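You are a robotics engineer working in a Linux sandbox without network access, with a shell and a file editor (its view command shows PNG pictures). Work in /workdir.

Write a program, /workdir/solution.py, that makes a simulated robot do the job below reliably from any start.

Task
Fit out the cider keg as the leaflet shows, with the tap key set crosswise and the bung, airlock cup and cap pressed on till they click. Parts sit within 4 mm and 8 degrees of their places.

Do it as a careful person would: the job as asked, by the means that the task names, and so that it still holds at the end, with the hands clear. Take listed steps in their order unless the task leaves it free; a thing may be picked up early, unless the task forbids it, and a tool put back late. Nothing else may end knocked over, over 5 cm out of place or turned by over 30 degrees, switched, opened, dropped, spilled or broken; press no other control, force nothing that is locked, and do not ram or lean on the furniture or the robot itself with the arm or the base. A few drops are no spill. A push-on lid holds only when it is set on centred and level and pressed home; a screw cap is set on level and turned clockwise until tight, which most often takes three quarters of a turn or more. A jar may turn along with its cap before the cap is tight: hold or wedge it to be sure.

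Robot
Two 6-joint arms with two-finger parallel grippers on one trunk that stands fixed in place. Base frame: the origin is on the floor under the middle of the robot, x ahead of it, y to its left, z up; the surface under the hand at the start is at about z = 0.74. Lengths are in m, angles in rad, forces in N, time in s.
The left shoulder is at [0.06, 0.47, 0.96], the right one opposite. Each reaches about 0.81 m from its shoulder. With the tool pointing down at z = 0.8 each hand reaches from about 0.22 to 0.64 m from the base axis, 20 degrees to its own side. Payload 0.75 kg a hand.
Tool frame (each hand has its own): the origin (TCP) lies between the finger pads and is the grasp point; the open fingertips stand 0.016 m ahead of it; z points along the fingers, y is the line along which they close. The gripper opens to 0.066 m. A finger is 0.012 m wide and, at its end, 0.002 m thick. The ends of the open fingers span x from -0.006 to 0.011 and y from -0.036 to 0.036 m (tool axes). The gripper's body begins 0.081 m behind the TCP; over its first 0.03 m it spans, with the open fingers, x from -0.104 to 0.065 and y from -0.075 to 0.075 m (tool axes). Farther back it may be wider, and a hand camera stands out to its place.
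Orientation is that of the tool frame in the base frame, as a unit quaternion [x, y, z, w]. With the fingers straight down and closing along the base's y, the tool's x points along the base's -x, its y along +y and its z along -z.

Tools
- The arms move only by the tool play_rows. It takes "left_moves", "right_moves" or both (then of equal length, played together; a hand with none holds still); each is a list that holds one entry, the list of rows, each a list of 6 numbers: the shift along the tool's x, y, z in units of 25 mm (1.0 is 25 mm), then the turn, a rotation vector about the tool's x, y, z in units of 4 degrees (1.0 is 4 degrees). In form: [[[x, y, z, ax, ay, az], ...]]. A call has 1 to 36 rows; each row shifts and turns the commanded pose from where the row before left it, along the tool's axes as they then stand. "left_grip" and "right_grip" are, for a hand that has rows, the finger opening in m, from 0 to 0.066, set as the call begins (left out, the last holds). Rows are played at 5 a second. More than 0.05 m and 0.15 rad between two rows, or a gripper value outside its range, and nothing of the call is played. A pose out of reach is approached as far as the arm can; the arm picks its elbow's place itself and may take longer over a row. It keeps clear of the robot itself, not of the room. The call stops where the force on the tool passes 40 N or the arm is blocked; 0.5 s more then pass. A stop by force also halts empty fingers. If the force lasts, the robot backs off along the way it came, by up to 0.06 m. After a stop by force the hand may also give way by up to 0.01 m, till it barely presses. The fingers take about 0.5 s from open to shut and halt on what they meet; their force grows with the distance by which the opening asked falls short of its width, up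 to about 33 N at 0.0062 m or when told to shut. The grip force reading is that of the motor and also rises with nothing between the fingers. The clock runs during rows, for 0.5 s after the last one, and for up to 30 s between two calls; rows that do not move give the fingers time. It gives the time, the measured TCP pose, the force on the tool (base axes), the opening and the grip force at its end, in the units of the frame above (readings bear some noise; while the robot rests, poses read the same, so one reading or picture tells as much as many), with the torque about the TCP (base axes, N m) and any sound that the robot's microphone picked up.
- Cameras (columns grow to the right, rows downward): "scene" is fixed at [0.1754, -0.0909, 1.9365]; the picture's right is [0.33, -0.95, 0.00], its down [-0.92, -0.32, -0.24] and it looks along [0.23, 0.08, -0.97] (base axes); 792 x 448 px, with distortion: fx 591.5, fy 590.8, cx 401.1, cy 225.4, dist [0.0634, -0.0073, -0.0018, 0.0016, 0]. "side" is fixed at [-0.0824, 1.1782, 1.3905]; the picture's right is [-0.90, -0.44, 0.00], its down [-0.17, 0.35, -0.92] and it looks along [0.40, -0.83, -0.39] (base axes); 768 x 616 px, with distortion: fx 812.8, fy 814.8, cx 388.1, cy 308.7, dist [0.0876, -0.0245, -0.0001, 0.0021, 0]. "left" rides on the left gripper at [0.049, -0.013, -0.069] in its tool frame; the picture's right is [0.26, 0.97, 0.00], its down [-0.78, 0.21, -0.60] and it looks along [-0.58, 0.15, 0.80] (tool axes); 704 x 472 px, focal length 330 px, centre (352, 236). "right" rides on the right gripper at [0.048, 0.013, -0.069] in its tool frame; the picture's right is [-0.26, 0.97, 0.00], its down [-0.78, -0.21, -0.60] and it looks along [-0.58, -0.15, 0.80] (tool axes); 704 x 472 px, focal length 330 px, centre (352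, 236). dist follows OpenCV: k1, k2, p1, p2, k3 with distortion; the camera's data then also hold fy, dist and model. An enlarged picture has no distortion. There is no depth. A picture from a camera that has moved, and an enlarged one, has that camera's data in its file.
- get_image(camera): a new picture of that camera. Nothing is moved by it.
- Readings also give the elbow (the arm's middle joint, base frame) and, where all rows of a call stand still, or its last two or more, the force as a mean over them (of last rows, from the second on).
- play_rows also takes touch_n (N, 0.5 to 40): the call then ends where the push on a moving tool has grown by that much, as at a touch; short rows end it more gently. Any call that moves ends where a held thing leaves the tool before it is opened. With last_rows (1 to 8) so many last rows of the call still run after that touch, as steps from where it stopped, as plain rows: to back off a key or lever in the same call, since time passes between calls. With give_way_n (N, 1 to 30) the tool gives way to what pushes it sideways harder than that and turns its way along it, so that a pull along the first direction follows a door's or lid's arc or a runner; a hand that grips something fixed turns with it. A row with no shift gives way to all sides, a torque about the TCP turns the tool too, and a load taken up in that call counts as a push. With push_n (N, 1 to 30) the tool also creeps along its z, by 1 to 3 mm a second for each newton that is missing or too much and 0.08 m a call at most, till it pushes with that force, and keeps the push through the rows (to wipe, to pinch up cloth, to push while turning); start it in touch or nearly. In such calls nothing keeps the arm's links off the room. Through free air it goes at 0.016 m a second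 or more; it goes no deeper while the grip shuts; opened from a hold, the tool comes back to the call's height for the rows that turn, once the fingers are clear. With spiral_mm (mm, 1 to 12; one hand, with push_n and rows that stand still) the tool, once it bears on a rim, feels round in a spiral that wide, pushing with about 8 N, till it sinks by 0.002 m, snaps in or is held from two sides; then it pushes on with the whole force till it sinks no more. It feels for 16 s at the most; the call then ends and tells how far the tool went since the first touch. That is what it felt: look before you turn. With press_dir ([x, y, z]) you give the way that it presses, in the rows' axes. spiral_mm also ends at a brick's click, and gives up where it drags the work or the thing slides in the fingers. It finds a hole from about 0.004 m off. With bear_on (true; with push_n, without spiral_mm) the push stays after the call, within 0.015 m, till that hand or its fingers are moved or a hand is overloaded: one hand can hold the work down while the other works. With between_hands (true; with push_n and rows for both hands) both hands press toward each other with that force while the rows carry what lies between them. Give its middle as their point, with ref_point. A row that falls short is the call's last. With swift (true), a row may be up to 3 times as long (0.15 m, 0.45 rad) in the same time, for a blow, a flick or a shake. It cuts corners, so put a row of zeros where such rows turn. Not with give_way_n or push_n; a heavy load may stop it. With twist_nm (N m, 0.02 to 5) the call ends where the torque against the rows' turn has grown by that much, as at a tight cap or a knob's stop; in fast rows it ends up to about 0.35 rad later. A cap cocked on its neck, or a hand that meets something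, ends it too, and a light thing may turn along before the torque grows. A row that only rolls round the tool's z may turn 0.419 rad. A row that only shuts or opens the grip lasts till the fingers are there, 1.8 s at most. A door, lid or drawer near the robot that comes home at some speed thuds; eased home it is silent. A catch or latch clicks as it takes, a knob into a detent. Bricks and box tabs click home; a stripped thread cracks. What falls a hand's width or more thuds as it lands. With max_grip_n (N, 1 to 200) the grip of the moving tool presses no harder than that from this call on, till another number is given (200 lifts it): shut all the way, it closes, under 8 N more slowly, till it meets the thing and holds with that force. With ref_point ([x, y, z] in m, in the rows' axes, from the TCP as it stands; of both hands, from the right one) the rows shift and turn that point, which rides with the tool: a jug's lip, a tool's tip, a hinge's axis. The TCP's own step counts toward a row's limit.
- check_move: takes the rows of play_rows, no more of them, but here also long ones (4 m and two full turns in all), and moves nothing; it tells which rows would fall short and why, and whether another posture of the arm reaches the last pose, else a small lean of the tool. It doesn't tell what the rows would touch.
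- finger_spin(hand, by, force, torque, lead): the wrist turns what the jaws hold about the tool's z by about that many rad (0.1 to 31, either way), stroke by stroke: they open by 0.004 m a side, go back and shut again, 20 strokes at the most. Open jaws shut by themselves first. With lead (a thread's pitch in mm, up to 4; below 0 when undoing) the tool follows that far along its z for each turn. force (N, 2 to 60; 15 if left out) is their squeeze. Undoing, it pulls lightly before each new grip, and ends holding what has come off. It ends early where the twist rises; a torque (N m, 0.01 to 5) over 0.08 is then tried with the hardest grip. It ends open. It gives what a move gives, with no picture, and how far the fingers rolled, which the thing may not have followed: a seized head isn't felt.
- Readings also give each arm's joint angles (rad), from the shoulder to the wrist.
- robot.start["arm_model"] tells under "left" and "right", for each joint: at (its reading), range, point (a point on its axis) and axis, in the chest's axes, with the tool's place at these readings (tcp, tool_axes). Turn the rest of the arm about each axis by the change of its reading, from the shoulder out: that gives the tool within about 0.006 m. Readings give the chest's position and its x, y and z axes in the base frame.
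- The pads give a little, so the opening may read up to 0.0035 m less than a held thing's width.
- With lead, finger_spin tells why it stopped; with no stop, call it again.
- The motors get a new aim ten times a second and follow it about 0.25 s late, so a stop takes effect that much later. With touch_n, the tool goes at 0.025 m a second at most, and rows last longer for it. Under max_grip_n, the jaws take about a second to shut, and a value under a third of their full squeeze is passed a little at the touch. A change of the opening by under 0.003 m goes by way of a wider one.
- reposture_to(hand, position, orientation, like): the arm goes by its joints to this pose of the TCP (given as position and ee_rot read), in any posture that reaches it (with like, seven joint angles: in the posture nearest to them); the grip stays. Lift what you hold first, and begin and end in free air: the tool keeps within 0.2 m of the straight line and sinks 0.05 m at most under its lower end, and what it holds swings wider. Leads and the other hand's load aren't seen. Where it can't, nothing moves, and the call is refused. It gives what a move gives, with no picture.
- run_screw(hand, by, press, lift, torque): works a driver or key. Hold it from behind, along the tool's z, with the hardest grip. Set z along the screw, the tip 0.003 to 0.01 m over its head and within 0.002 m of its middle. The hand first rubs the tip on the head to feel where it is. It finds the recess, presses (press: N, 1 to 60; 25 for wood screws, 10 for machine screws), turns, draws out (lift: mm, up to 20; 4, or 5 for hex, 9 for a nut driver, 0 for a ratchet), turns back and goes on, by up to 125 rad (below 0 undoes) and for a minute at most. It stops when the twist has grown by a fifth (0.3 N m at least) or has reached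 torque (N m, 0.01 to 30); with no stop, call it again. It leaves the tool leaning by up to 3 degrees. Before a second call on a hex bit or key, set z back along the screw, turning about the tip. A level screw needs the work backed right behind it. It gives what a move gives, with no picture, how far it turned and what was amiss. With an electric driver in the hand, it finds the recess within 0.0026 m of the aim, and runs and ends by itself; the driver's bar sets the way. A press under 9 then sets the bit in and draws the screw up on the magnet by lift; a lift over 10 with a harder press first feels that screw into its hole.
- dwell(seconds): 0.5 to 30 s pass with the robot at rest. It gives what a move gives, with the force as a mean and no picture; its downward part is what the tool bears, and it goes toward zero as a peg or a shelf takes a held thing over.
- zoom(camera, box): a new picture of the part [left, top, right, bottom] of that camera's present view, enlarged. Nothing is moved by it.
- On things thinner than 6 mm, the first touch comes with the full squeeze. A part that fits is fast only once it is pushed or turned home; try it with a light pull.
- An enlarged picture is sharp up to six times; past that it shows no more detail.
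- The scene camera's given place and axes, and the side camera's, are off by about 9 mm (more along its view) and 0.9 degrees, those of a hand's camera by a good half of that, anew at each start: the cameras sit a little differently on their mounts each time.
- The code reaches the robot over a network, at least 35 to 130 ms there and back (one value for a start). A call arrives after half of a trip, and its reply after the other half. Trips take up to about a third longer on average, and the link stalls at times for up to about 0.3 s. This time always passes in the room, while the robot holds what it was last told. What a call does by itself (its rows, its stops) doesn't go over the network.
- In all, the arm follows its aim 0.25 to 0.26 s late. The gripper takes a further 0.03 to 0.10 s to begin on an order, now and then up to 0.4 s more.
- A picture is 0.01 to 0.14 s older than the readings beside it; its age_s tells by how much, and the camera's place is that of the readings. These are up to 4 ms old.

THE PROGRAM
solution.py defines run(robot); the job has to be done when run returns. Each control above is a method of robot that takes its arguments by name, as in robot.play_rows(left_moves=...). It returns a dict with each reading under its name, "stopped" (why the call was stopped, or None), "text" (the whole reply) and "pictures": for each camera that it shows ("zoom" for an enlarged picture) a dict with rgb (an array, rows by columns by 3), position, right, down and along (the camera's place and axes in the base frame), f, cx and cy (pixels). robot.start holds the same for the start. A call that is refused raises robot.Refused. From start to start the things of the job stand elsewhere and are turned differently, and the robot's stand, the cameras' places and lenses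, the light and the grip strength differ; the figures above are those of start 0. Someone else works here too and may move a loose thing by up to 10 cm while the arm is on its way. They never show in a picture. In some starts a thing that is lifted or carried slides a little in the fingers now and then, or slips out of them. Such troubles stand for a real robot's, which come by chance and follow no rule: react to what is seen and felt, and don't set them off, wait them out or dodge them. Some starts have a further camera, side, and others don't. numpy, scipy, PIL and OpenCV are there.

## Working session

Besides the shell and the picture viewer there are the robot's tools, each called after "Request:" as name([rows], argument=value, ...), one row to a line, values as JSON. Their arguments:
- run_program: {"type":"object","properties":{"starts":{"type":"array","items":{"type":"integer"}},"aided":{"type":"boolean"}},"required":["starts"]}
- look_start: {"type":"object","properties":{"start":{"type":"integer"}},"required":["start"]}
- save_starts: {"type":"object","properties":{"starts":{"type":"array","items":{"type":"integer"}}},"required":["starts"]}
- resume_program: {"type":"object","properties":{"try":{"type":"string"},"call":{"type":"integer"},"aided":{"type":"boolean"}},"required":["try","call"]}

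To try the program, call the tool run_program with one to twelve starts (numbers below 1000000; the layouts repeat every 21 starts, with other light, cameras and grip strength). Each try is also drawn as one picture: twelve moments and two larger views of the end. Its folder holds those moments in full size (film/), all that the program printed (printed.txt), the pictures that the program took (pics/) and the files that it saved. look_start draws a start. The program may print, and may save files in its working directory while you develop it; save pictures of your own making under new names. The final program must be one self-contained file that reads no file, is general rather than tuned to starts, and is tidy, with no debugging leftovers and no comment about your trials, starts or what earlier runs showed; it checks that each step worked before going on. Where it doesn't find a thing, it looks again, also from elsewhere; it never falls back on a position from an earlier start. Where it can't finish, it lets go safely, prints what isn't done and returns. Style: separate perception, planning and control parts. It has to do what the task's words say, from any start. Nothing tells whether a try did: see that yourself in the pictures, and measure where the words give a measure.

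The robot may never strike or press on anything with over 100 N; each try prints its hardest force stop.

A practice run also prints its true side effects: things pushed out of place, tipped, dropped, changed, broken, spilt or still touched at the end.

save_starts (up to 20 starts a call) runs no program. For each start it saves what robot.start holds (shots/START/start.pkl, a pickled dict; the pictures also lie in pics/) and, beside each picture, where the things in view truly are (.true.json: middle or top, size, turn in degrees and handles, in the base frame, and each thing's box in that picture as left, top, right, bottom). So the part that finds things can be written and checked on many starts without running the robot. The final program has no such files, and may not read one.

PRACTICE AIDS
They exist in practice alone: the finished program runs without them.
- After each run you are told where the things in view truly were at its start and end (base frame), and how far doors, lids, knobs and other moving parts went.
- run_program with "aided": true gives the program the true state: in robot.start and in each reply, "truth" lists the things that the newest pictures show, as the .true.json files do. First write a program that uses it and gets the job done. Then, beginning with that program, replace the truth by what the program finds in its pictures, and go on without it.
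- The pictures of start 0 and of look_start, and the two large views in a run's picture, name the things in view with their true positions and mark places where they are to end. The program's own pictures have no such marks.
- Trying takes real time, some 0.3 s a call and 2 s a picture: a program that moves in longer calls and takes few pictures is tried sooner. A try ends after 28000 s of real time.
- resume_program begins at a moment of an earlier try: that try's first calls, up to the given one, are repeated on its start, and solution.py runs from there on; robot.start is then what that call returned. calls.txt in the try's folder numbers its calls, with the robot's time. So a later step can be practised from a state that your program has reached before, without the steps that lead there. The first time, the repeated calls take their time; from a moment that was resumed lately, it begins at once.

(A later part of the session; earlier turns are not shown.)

View /tmp/a.png

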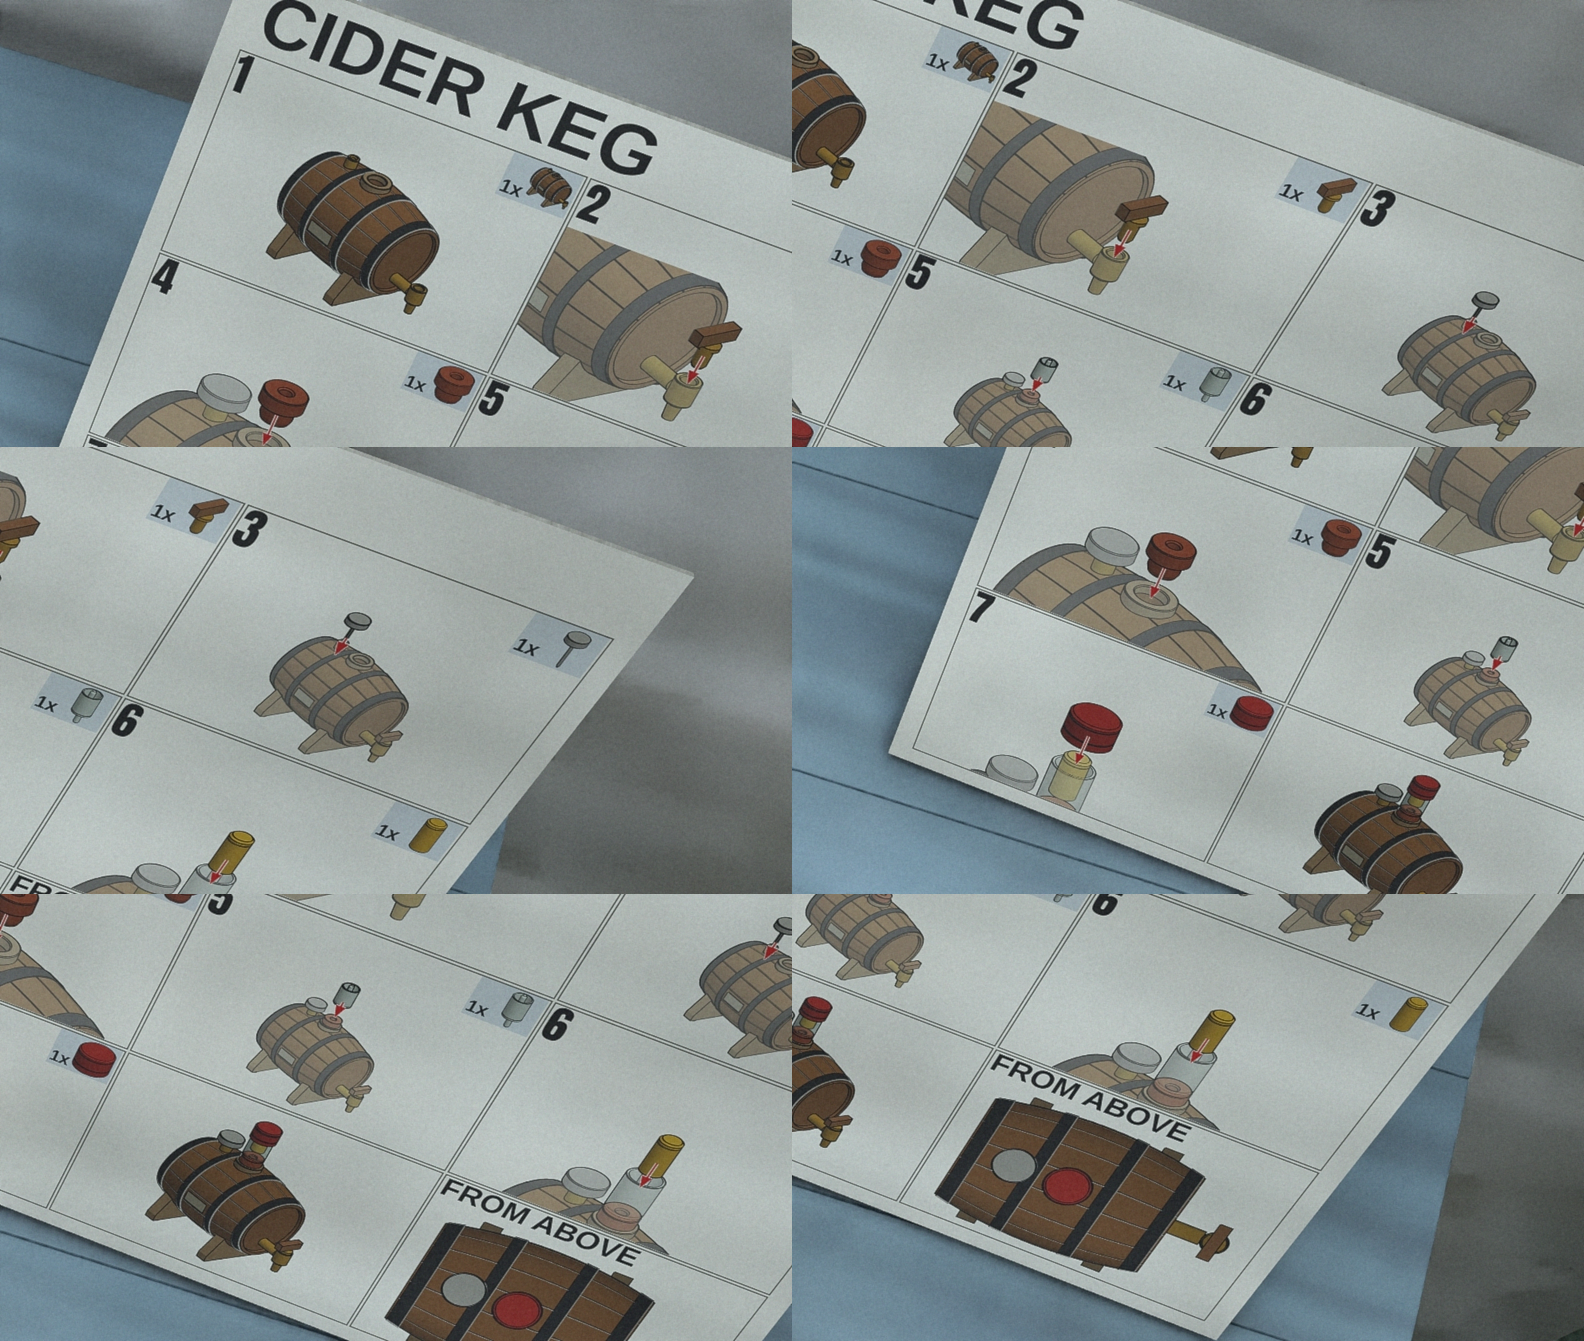

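View /tmp/b.png

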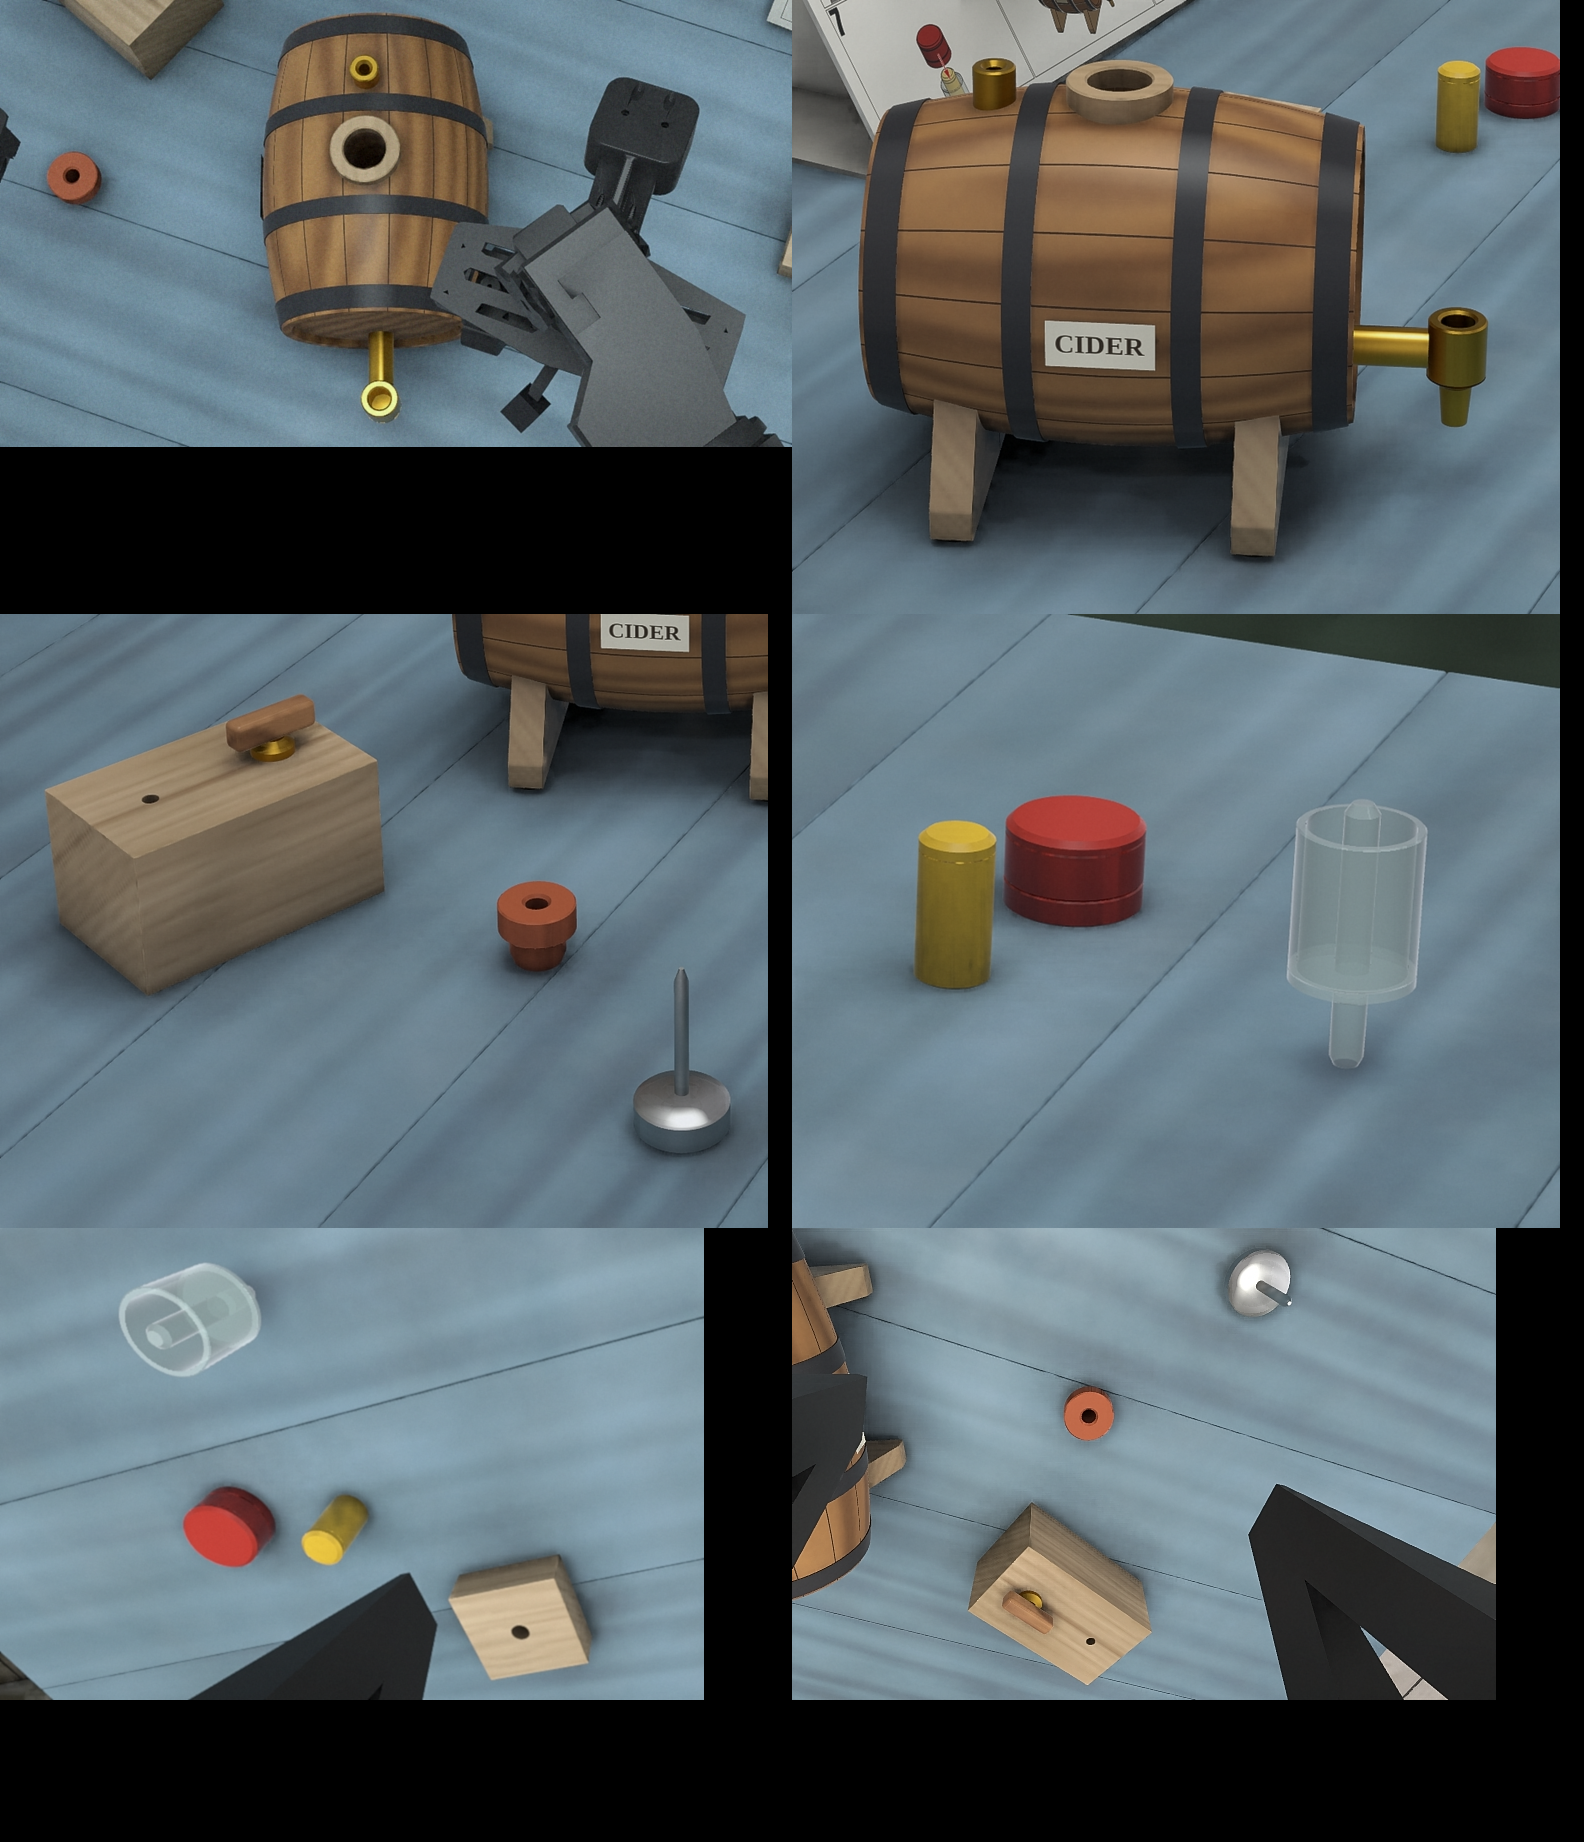

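```bash
cd /workdir && cat > /tmp/ls.py <<'EOF'
import json,pickle,glob
for s in range(20):
    st=pickle.load(open(f'shots/{s}/start.pkl','rb'))
    th={}
    for f in glob.glob(f'shots/{s}/pics/*.true.json'):
        for t in json.load(open(f))['things']: th[t['name']]=t
    print('START',s,list(st['pictures']),st['left_position'],st['right_position'],st['chest position'], st['arm_model']['left']['point'][1])
    for n in sorted(th):
        t=th[n]; print('   %-20s'%n,t['centre'],t['size'],t['yaw'],t['tilt'],t['foot_top_z'])
EOF
python3 /tmp/ls.py
```

```text
START 0 ['scene', 'right', 'left', 'side'] [0.3072, 0.2844, 1.12] [0.3486, -0.0638, 1.0341] [-0.0, 0.0003, 0.9599] [0.06, 0.47, 0.0]
   airlock bell         [0.446, -0.281, 0.763] [0.022, 0.022, 0.045] 42.0 0 [0.74, 0.785]
   airlock cap          [0.434, -0.351, 0.753] [0.042, 0.042, 0.027] -129.0 0 [0.74, 0.767]
   airlock cup          [0.323, -0.269, 0.779] [0.036, 0.036, 0.079] -42.0 0 [0.74, 0.819]
   bored bung           [0.403, 0.336, 0.755] [0.036, 0.036, 0.03] -109.0 0 [0.74, 0.77]
   dial thermometer     [0.291, 0.416, 0.778] [0.04, 0.04, 0.076] -178.0 180 [0.74, 0.816]
   low fitting block    [0.54, -0.2, 0.754] [0.07, 0.07, 0.028] -90.0 0 [0.74, 0.768]
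   oak keg              [0.424, 0.105, 0.831] [0.255, 0.156, 0.183] -160.0 0 [0.74, 0.923]
   tall fitting block   [0.557, 0.364, 0.776] [0.13, 0.08, 0.072] -112.0 0 [0.74, 0.812]
   tap key              [0.545, 0.334, 0.811] [0.044, 0.021, 0.046] -112.0 0 [0.788, 0.834]
START 1 ['scene', 'right', 'left', 'side'] [0.3073, 0.1771, 1.1108] [0.3309, -0.1264, 1.0356] [0.0001, 0.0, 0.96] [0.06, 0.47, 0.0]
   airlock bell         [0.573, -0.348, 0.763] [0.022, 0.022, 0.045] 146.0 0 [0.74, 0.785]
   airlock cap          [0.457, -0.339, 0.753] [0.042, 0.042, 0.027] -56.0 0 [0.74, 0.767]
   airlock cup          [0.626, 0.025, 0.779] [0.036, 0.036, 0.079] -132.0 0 [0.74, 0.819]
   bored bung           [0.393, 0.358, 0.755] [0.036, 0.036, 0.03] 50.0 0 [0.74, 0.77]
   dial thermometer     [0.656, 0.155, 0.778] [0.04, 0.04, 0.076] 153.0 4 [0.738, 0.818]
   low fitting block    [0.54, -0.2, 0.754] [0.07, 0.07, 0.028] -90.0 0 [0.74, 0.768]
   oak keg              [0.389, 0.052, 0.831] [0.255, 0.156, 0.183] -133.0 0 [0.74, 0.923]
   tap key              [0.619, 0.217, 0.811] [0.044, 0.021, 0.046] -115.0 0 [0.788, 0.834]
START 2 ['scene', 'right', 'left', 'side'] [0.2757, 0.0912, 1.0577] [0.3109, -0.1697, 1.0933] [0.0002, -0.0, 0.9601] [0.06, 0.47, 0.0]
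   airlock bell         [0.456, -0.295, 0.763] [0.022, 0.022, 0.045] -92.0 0 [0.74, 0.785]
   airlock cap          [0.379, -0.354, 0.753] [0.042, 0.042, 0.027] 96.0 0 [0.74, 0.767]
   airlock cup          [0.588, -0.422, 0.779] [0.036, 0.036, 0.079] 28.0 0 [0.74, 0.819]
   bored bung           [0.427, 0.088, 0.755] [0.036, 0.036, 0.03] -91.0 0 [0.74, 0.77]
   dial thermometer     [0.476, 0.417, 0.778] [0.04, 0.04, 0.076] -38.0 180 [0.74, 0.816]
   low fitting block    [0.54, -0.3, 0.754] [0.07, 0.07, 0.028] -90.0 0 [0.74, 0.768]
   oak keg              [0.47, -0.101, 0.831] [0.255, 0.156, 0.183] 52.0 0 [0.74, 0.923]
   tap key              [0.638, 0.147, 0.811] [0.044, 0.021, 0.046] -64.0 0 [0.788, 0.834]
START 3 ['scene', 'right', 'left', 'side'] [0.3095, 0.1725, 1.0743] [0.3203, -0.1509, 1.0358] [0.0001, 0.0, 0.9601] [0.06, 0.47, 0.0]
   airlock bell         [0.555, -0.126, 0.763] [0.022, 0.022, 0.045] 78.0 0 [0.74, 0.785]
   airlock cap          [0.54, -0.419, 0.753] [0.042, 0.042, 0.027] 30.0 0 [0.74, 0.767]
   airlock cup          [0.554, -0.074, 0.779] [0.036, 0.036, 0.079] -13.0 0 [0.74, 0.819]
   bored bung           [0.397, 0.309, 0.755] [0.036, 0.036, 0.03] -70.0 0 [0.74, 0.77]
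   dial thermometer     [0.605, 0.214, 0.778] [0.04, 0.04, 0.076] -75.0 180 [0.74, 0.816]
   low fitting block    [0.54, -0.25, 0.754] [0.07, 0.07, 0.028] -90.0 0 [0.74, 0.768]
   oak keg              [0.382, 0.025, 0.831] [0.255, 0.156, 0.183] 103.0 0 [0.74, 0.923]
   tall fitting block   [0.583, 0.306, 0.776] [0.13, 0.08, 0.072] -97.0 0 [0.74, 0.812]
   tap key              [0.579, 0.273, 0.811] [0.044, 0.021, 0.046] -97.0 0 [0.788, 0.834]
START 4 ['scene', 'right', 'left', 'side'] [0.3011, 0.7419, 1.023] [0.2828, -0.0643, 1.0621] [0.0, 0.0001, 0.9602] [0.06, 0.47, 0.0]
   airlock bell         [0.638, -0.097, 0.763] [0.022, 0.022, 0.045] 5.0 0 [0.74, 0.785]
   airlock cap          [0.403, -0.236, 0.753] [0.042, 0.042, 0.027] -53.0 0 [0.74, 0.767]
   airlock cup          [0.592, -0.393, 0.779] [0.036, 0.036, 0.079] -5.0 0 [0.74, 0.819]
   bored bung           [0.69, 0.22, 0.755] [0.036, 0.036, 0.03] 104.0 0 [0.74, 0.77]
   dial thermometer     [0.347, 0.213, 0.778] [0.04, 0.04, 0.076] 114.0 180 [0.74, 0.816]
   oak keg              [0.421, -0.026, 0.831] [0.255, 0.156, 0.183] -13.0 0 [0.74, 0.923]
   tap key              [0.536, 0.133, 0.811] [0.044, 0.021, 0.046] -88.0 0 [0.788, 0.834]
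START 5 ['scene', 'right', 'left', 'side'] [0.2619, 0.1239, 1.092] [0.2756, -0.0901, 1.0694] [-0.0001, 0.0003, 0.96] [0.06, 0.47, 0.0]
   airlock bell         [0.501, 0.127, 0.763] [0.022, 0.022, 0.045] -32.0 0 [0.74, 0.785]
   airlock cap          [0.372, -0.249, 0.753] [0.042, 0.042, 0.027] 27.0 0 [0.74, 0.767]
   airlock cup          [0.494, -0.185, 0.779] [0.036, 0.036, 0.079] 8.0 0 [0.74, 0.819]
   bored bung           [0.473, 0.281, 0.755] [0.036, 0.036, 0.03] -10.0 0 [0.74, 0.77]
   dial thermometer     [0.343, 0.226, 0.778] [0.04, 0.04, 0.076] -76.0 180 [0.74, 0.816]
   oak keg              [0.37, -0.064, 0.831] [0.255, 0.156, 0.183] 3.0 0 [0.74, 0.923]
   tap key              [0.626, 0.135, 0.811] [0.044, 0.021, 0.046] -93.0 0 [0.788, 0.834]
START 6 ['scene', 'right', 'left', 'side'] [0.3241, 0.7218, 1.0748] [0.3293, -0.1283, 1.0355] [-0.0, 0.0001, 0.9599] [0.06, 0.47, 0.0]
   airlock bell         [0.589, -0.106, 0.763] [0.022, 0.022, 0.045] -64.0 0 [0.74, 0.785]
   airlock cap          [0.411, -0.267, 0.753] [0.042, 0.042, 0.027] 26.0 0 [0.74, 0.767]
   airlock cup          [0.585, -0.417, 0.779] [0.036, 0.036, 0.079] 128.0 0 [0.74, 0.819]
   bored bung           [0.601, 0.108, 0.755] [0.036, 0.036, 0.03] 83.0 0 [0.74, 0.77]
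   dial thermometer     [0.365, 0.322, 0.778] [0.04, 0.04, 0.076] -133.0 180 [0.74, 0.816]
   low fitting block    [0.54, -0.25, 0.754] [0.07, 0.07, 0.028] -90.0 0 [0.74, 0.768]
   oak keg              [0.383, -0.084, 0.831] [0.255, 0.156, 0.183] -6.0 0 [0.74, 0.923]
   tap key              [0.546, 0.287, 0.811] [0.044, 0.021, 0.046] -74.0 0 [0.788, 0.834]
START 7 ['scene', 'right', 'left', 'side'] [0.3518, 0.227, 1.0599] [0.3453, -0.0769, 1.0349] [-0.0001, 0.0001, 0.9601] [0.06, 0.47, 0.0]
   airlock bell         [0.567, 0.201, 0.763] [0.022, 0.022, 0.045] -171.0 0 [0.74, 0.785]
   airlock cap          [0.444, -0.27, 0.753] [0.042, 0.042, 0.027] -114.0 0 [0.74, 0.767]
   airlock cup          [0.512, 0.127, 0.779] [0.036, 0.036, 0.079] 22.0 0 [0.74, 0.819]
   bored bung           [0.312, 0.233, 0.755] [0.036, 0.036, 0.03] -143.0 0 [0.74, 0.77]
   dial thermometer     [0.624, 0.468, 0.778] [0.04, 0.04, 0.076] -15.0 180 [0.74, 0.816]
   leaflet              [0.729, -0.138, 0.873] [0.42, 0.193, 0.265] -90.0 0 [0.74, 1.005]
   low fitting block    [0.54, -0.15, 0.754] [0.07, 0.07, 0.028] -90.0 0 [0.74, 0.768]
   oak keg              [0.351, 0.017, 0.831] [0.255, 0.156, 0.183] 99.0 0 [0.74, 0.923]
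   tall fitting block   [0.607, 0.307, 0.776] [0.13, 0.08, 0.072] -95.0 0 [0.74, 0.812]
   tap key              [0.604, 0.274, 0.811] [0.044, 0.021, 0.046] -95.0 0 [0.788, 0.834]
START 8 ['scene', 'right', 'left', 'side'] [0.3189, 0.1536, 1.0356] [0.3304, -0.1269, 1.036] [0.0, -0.0001, 0.9601] [0.06, 0.47, 0.0]
   airlock bell         [0.517, -0.291, 0.763] [0.022, 0.022, 0.045] -22.0 0 [0.74, 0.785]
   airlock cap          [0.411, -0.258, 0.753] [0.042, 0.042, 0.027] 58.0 0 [0.74, 0.767]
   airlock cup          [0.343, -0.269, 0.779] [0.036, 0.036, 0.079] 78.0 0 [0.74, 0.819]
   bored bung           [0.293, 0.251, 0.755] [0.036, 0.036, 0.03] -171.0 0 [0.74, 0.77]
   dial thermometer     [0.461, 0.334, 0.778] [0.04, 0.04, 0.076] 132.0 180 [0.74, 0.816]
   low fitting block    [0.59, -0.25, 0.754] [0.07, 0.07, 0.028] -90.0 0 [0.74, 0.768]
   oak keg              [0.543, -0.035, 0.831] [0.255, 0.156, 0.183] -66.0 0 [0.74, 0.923]
   tall fitting block   [0.529, 0.329, 0.776] [0.13, 0.08, 0.072] -80.0 0 [0.74, 0.812]
   tap key              [0.535, 0.296, 0.811] [0.044, 0.021, 0.046] -80.0 0 [0.788, 0.834]
START 9 ['scene', 'right', 'left', 'side'] [0.3565, 0.2193, 1.0579] [0.3462, -0.0726, 1.0349] [0.0001, 0.0, 0.9599] [0.06, 0.47, 0.0]
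   airlock bell         [0.501, -0.039, 0.763] [0.022, 0.022, 0.045] 63.0 0 [0.74, 0.785]
   airlock cap          [0.435, -0.299, 0.753] [0.042, 0.042, 0.027] 154.0 0 [0.74, 0.767]
   airlock cup          [0.428, -0.029, 0.779] [0.036, 0.036, 0.079] 54.0 0 [0.74, 0.819]
   bored bung           [0.355, 0.013, 0.755] [0.036, 0.036, 0.03] 81.0 0 [0.74, 0.77]
   dial thermometer     [0.359, 0.506, 0.778] [0.04, 0.04, 0.076] 151.0 180 [0.74, 0.816]
   low fitting block    [0.54, -0.2, 0.754] [0.07, 0.07, 0.028] -90.0 0 [0.74, 0.768]
   oak keg              [0.577, 0.142, 0.831] [0.255, 0.156, 0.183] 2.0 0 [0.74, 0.923]
   tall fitting block   [0.545, 0.363, 0.776] [0.13, 0.08, 0.072] -117.0 0 [0.74, 0.812]
   tap key              [0.53, 0.333, 0.811] [0.044, 0.021, 0.046] -117.0 0 [0.788, 0.834]
START 10 ['scene', 'right', 'left', 'side'] [0.2795, 0.0774, 1.0577] [0.3678, -0.2764, 1.0369] [0.0, 0.0, 0.9599] [0.06, 0.47, 0.0]
   airlock bell         [0.281, -0.212, 0.763] [0.022, 0.022, 0.045] -13.0 0 [0.74, 0.785]
   airlock cap          [0.299, -0.331, 0.753] [0.042, 0.042, 0.027] -130.0 0 [0.74, 0.767]
   airlock cup          [0.376, -0.217, 0.779] [0.036, 0.036, 0.079] 63.0 0 [0.74, 0.819]
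   bored bung           [0.337, 0.148, 0.755] [0.036, 0.036, 0.03] 55.0 0 [0.74, 0.77]
   dial thermometer     [0.34, 0.253, 0.778] [0.04, 0.04, 0.076] -49.0 180 [0.74, 0.816]
   low fitting block    [0.54, -0.4, 0.754] [0.07, 0.07, 0.028] -90.0 0 [0.74, 0.768]
   oak keg              [0.563, -0.198, 0.831] [0.255, 0.156, 0.183] 111.0 0 [0.74, 0.923]
   tall fitting block   [0.616, 0.14, 0.776] [0.13, 0.08, 0.072] -54.0 0 [0.74, 0.812]
   tap key              [0.636, 0.114, 0.811] [0.044, 0.021, 0.046] -54.0 0 [0.788, 0.834]
START 11 ['scene', 'right', 'left', 'side'] [0.3668, 0.2013, 1.0354] [0.3417, -0.0931, 1.0346] [-0.0001, 0.0001, 0.9601] [0.06, 0.47, 0.0]
   airlock bell         [0.395, -0.352, 0.763] [0.022, 0.022, 0.045] -71.0 0 [0.74, 0.785]
   airlock cap          [0.283, -0.284, 0.753] [0.042, 0.042, 0.027] 48.0 0 [0.74, 0.767]
   airlock cup          [0.44, -0.11, 0.779] [0.036, 0.036, 0.079] -145.0 0 [0.74, 0.819]
   bored bung           [0.392, 0.164, 0.755] [0.036, 0.036, 0.03] -124.0 0 [0.74, 0.77]
   dial thermometer     [0.581, 0.508, 0.778] [0.04, 0.04, 0.076] 136.0 180 [0.74, 0.816]
   low fitting block    [0.54, -0.2, 0.754] [0.07, 0.07, 0.028] -90.0 0 [0.74, 0.768]
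   oak keg              [0.526, 0.03, 0.831] [0.255, 0.156, 0.183] -3.0 0 [0.74, 0.923]
   tall fitting block   [0.617, 0.201, 0.776] [0.13, 0.08, 0.072] -90.0 0 [0.74, 0.812]
   tap key              [0.617, 0.168, 0.811] [0.044, 0.021, 0.046] -90.0 0 [0.788, 0.834]
START 12 ['scene', 'right', 'left', 'side'] [0.2764, 0.0892, 1.0882] [0.3083, -0.1743, 1.1204] [-0.0001, 0.0001, 0.9601] [0.06, 0.47, 0.0]
   airlock bell         [0.371, -0.309, 0.763] [0.022, 0.022, 0.045] -158.0 0 [0.74, 0.785]
   airlock cap          [0.564, -0.388, 0.753] [0.042, 0.042, 0.027] 165.0 0 [0.74, 0.767]
   airlock cup          [0.363, -0.389, 0.779] [0.036, 0.036, 0.079] -100.0 0 [0.74, 0.819]
   bored bung           [0.584, 0.328, 0.755] [0.036, 0.036, 0.03] 140.0 0 [0.74, 0.77]
   dial thermometer     [0.409, 0.157, 0.778] [0.04, 0.04, 0.076] -127.0 180 [0.74, 0.816]
   low fitting block    [0.54, -0.3, 0.754] [0.07, 0.07, 0.028] -90.0 0 [0.74, 0.768]
   oak keg              [0.529, -0.047, 0.831] [0.255, 0.156, 0.183] 176.0 0 [0.74, 0.923]
   tall fitting block   [0.488, 0.169, 0.776] [0.13, 0.08, 0.072] -72.0 0 [0.74, 0.812]
   tap key              [0.497, 0.138, 0.811] [0.044, 0.021, 0.046] -72.0 0 [0.788, 0.834]
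START 13 ['scene', 'right', 'left', 'side'] [0.3212, 0.1507, 1.0351] [0.326, -0.1384, 1.0355] [0.0, 0.0003, 0.9599] [0.06, 0.47, 0.0]
   airlock bell         [0.455, -0.353, 0.763] [0.022, 0.022, 0.045] -5.0 0 [0.74, 0.785]
   airlock cap          [0.45, -0.225, 0.753] [0.042, 0.042, 0.027] 49.0 0 [0.74, 0.767]
   airlock cup          [0.466, -0.068, 0.779] [0.036, 0.036, 0.079] -3.0 0 [0.74, 0.819]
   bored bung           [0.313, 0.032, 0.755] [0.036, 0.036, 0.03] 154.0 0 [0.74, 0.77]
   dial thermometer     [0.43, 0.421, 0.778] [0.04, 0.04, 0.076] -91.0 180 [0.74, 0.816]
   low fitting block    [0.59, -0.25, 0.754] [0.07, 0.07, 0.028] -90.0 0 [0.74, 0.768]
   oak keg              [0.587, -0.047, 0.831] [0.255, 0.156, 0.183] -87.0 0 [0.74, 0.923]
   tall fitting block   [0.634, 0.214, 0.776] [0.13, 0.08, 0.072] -91.0 0 [0.74, 0.812]
   tap key              [0.633, 0.181, 0.811] [0.044, 0.021, 0.046] -91.0 0 [0.788, 0.834]
START 14 ['scene', 'right', 'left', 'side'] [0.2898, 0.3019, 1.1597] [0.353, -0.0243, 1.0332] [0.0001, 0.0001, 0.96] [0.06, 0.47, 0.0]
   airlock bell         [0.651, 0.083, 0.763] [0.022, 0.022, 0.045] 36.0 0 [0.74, 0.785]
   airlock cap          [0.451, -0.181, 0.753] [0.042, 0.042, 0.027] -69.0 0 [0.74, 0.767]
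   airlock cup          [0.343, 0.003, 0.779] [0.036, 0.036, 0.079] -136.0 0 [0.74, 0.819]
   bored bung           [0.439, 0.416, 0.755] [0.036, 0.036, 0.03] 33.0 0 [0.74, 0.77]
   dial thermometer     [0.656, 0.432, 0.752] [0.04, 0.04, 0.076] -162.0 74 [0.719, 0.785]
   low fitting block    [0.54, -0.15, 0.754] [0.07, 0.07, 0.028] -90.0 0 [0.74, 0.768]
   oak keg              [0.414, 0.181, 0.831] [0.255, 0.156, 0.183] -1.0 0 [0.74, 0.923]
   tap key              [0.549, 0.379, 0.811] [0.044, 0.021, 0.046] -88.0 0 [0.788, 0.834]
START 15 ['scene', 'right', 'left', 'side'] [0.2627, 0.1232, 1.0764] [0.3179, -0.1556, 1.0363] [0.0001, -0.0, 0.9601] [0.06, 0.47, 0.0]
   airlock bell         [0.477, -0.415, 0.763] [0.022, 0.022, 0.045] 63.0 0 [0.74, 0.785]
   airlock cap          [0.484, -0.322, 0.753] [0.042, 0.042, 0.027] -92.0 0 [0.74, 0.767]
   airlock cup          [0.404, -0.064, 0.779] [0.036, 0.036, 0.079] -95.0 0 [0.74, 0.819]
   bored bung           [0.512, 0.114, 0.755] [0.036, 0.036, 0.03] 107.0 0 [0.74, 0.77]
   dial thermometer     [0.537, 0.411, 0.778] [0.04, 0.04, 0.076] -67.0 180 [0.74, 0.816]
   low fitting block    [0.59, -0.3, 0.754] [0.07, 0.07, 0.028] -90.0 0 [0.74, 0.768]
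   oak keg              [0.559, -0.077, 0.831] [0.255, 0.156, 0.183] -86.0 0 [0.74, 0.923]
   tap key              [0.659, 0.202, 0.811] [0.044, 0.021, 0.046] -87.0 0 [0.788, 0.834]
START 16 ['scene', 'right', 'left', 'side'] [0.276, 0.09, 1.0949] [0.2743, -0.0941, 1.0972] [0.0, -0.0, 0.9599] [0.06, 0.47, 0.0]
   airlock bell         [0.335, -0.342, 0.763] [0.022, 0.022, 0.045] 86.0 0 [0.74, 0.785]
   airlock cap          [0.513, -0.336, 0.753] [0.042, 0.042, 0.027] 125.0 0 [0.74, 0.767]
   airlock cup          [0.446, -0.225, 0.779] [0.036, 0.036, 0.079] 14.0 0 [0.74, 0.819]
   bored bung           [0.481, 0.152, 0.755] [0.036, 0.036, 0.03] 161.0 0 [0.74, 0.77]
   dial thermometer     [0.412, 0.325, 0.778] [0.04, 0.04, 0.076] -157.0 180 [0.74, 0.816]
   oak keg              [0.504, -0.028, 0.831] [0.255, 0.156, 0.183] 19.0 0 [0.74, 0.923]
   tap key              [0.649, 0.212, 0.811] [0.044, 0.021, 0.046] -129.0 0 [0.788, 0.834]
START 17 ['scene', 'right', 'left', 'side'] [0.3059, 0.1786, 1.1141] [0.3376, -0.1079, 1.0353] [0.0, -0.0001, 0.96] [0.06, 0.47, 0.0]
   airlock bell         [0.4, -0.085, 0.763] [0.022, 0.022, 0.045] -156.0 0 [0.74, 0.785]
   airlock cap          [0.302, -0.199, 0.753] [0.042, 0.042, 0.027] -76.0 0 [0.74, 0.767]
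   airlock cup          [0.324, -0.34, 0.779] [0.036, 0.036, 0.079] 164.0 0 [0.74, 0.819]
   bored bung           [0.363, 0.164, 0.755] [0.036, 0.036, 0.03] 159.0 0 [0.74, 0.77]
   dial thermometer     [0.548, 0.364, 0.778] [0.04, 0.04, 0.076] -24.0 180 [0.74, 0.816]
   low fitting block    [0.54, -0.25, 0.754] [0.07, 0.07, 0.028] -90.0 0 [0.74, 0.768]
   oak keg              [0.553, -0.054, 0.831] [0.255, 0.156, 0.183] -102.0 0 [0.74, 0.923]
   tap key              [0.602, 0.168, 0.811] [0.044, 0.021, 0.046] -104.0 0 [0.788, 0.834]
START 18 ['scene', 'right', 'left', 'side'] [0.3063, 0.1781, 1.0995] [0.2803, -0.0752, 1.0623] [0.0, -0.0001, 0.9601] [0.06, 0.47, 0.0]
   airlock bell         [0.367, -0.12, 0.763] [0.022, 0.022, 0.045] 30.0 0 [0.74, 0.785]
   airlock cap          [0.51, -0.284, 0.753] [0.042, 0.042, 0.027] 0.0 0 [0.74, 0.767]
   airlock cup          [0.382, -0.177, 0.779] [0.036, 0.036, 0.079] -10.0 0 [0.74, 0.819]
   bored bung           [0.676, 0.158, 0.755] [0.036, 0.036, 0.03] 66.0 0 [0.74, 0.77]
   dial thermometer     [0.572, 0.368, 0.79] [0.04, 0.04, 0.076] -20.0 1 [0.751, 0.828]
   low fitting block    [0.54, -0.2, 0.754] [0.07, 0.07, 0.028] -90.0 0 [0.74, 0.768]
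   oak keg              [0.473, 0.039, 0.831] [0.255, 0.156, 0.183] 24.0 0 [0.74, 0.923]
   tall fitting block   [0.503, 0.328, 0.776] [0.13, 0.08, 0.072] -120.0 0 [0.74, 0.812]
   tap key              [0.487, 0.299, 0.811] [0.044, 0.021, 0.046] -120.0 0 [0.788, 0.834]
START 19 ['scene', 'right', 'left', 'side'] [0.2926, 0.2002, 1.1473] [0.3449, -0.0796, 1.0348] [0.0, -0.0001, 0.96] [0.06, 0.47, 0.0]
   airlock bell         [0.595, -0.326, 0.763] [0.022, 0.022, 0.045] -19.0 0 [0.74, 0.785]
   airlock cap          [0.525, -0.328, 0.753] [0.042, 0.042, 0.027] 72.0 0 [0.74, 0.767]
   airlock cup          [0.641, -0.112, 0.779] [0.036, 0.036, 0.079] -137.0 0 [0.74, 0.819]
   bored bung           [0.455, 0.212, 0.755] [0.036, 0.036, 0.03] 16.0 0 [0.74, 0.77]
   dial thermometer     [0.7, 0.395, 0.778] [0.04, 0.04, 0.076] -25.0 180 [0.74, 0.816]
   low fitting block    [0.54, -0.2, 0.754] [0.07, 0.07, 0.028] -90.0 0 [0.74, 0.768]
   oak keg              [0.503, 0.04, 0.831] [0.255, 0.156, 0.183] -13.0 0 [0.74, 0.923]
   tap key              [0.576, 0.255, 0.811] [0.044, 0.021, 0.046] -67.0 0 [0.788, 0.834]
```

```bash
cd /workdir && mkdir -p dev && cat > dev/sheet.py <<'EOF'
from PIL import Image, ImageDraw
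import numpy as np
def sheet(ims,out,cols=2,scale=1.0,labels=None):
    ims=[Image.open(i).convert('RGB') if isinstance(i,str) else (Image.fromarray(i) if isinstance(i,np.ndarray) else i) for i in ims]
    if scale!=1: ims=[i.resize((int(i.width*scale),int(i.height*scale)),Image.LANCZOS) for i in ims]
    w=max(i.width for i in ims);h=max(i.height for i in ims)
    rows=(len(ims)+cols-1)//cols
    S=Image.new('RGB',(w*cols,h*rows))
    d=ImageDraw.Draw(S)
    for k,i in enumerate(ims):
        S.paste(i,((k%cols)*w,(k//cols)*h))
        if labels: d.text(((k%cols)*w+3,(k//cols)*h+3),str(labels[k]),fill=(255,255,0))
    S.save(out)
if __name__=='__main__':
    import sys,os
    out,cols,scale=sys.argv[1],int(sys.argv[2]),float(sys.argv[3])
    sheet(sys.argv[4:],out,cols,scale,[p[-40:] for p in sys.argv[4:]])
EOF
python3 - <<'EOF'
import sys; sys.path.insert(0,'dev')
from sheet import sheet
import pickle
for a,o in ((range(1,9),'/tmp/a.png'),(range(9,20),'/tmp/b.png')):
    sheet([pickle.load(open(f'shots/{s}/start.pkl','rb'))['pictures']['scene']['rgb'] for s in a],o,2 if len(a)==8 else 3,1.0 if len(a)==8 else 0.8,list(a))
EOF
```

```text
(no output)
```

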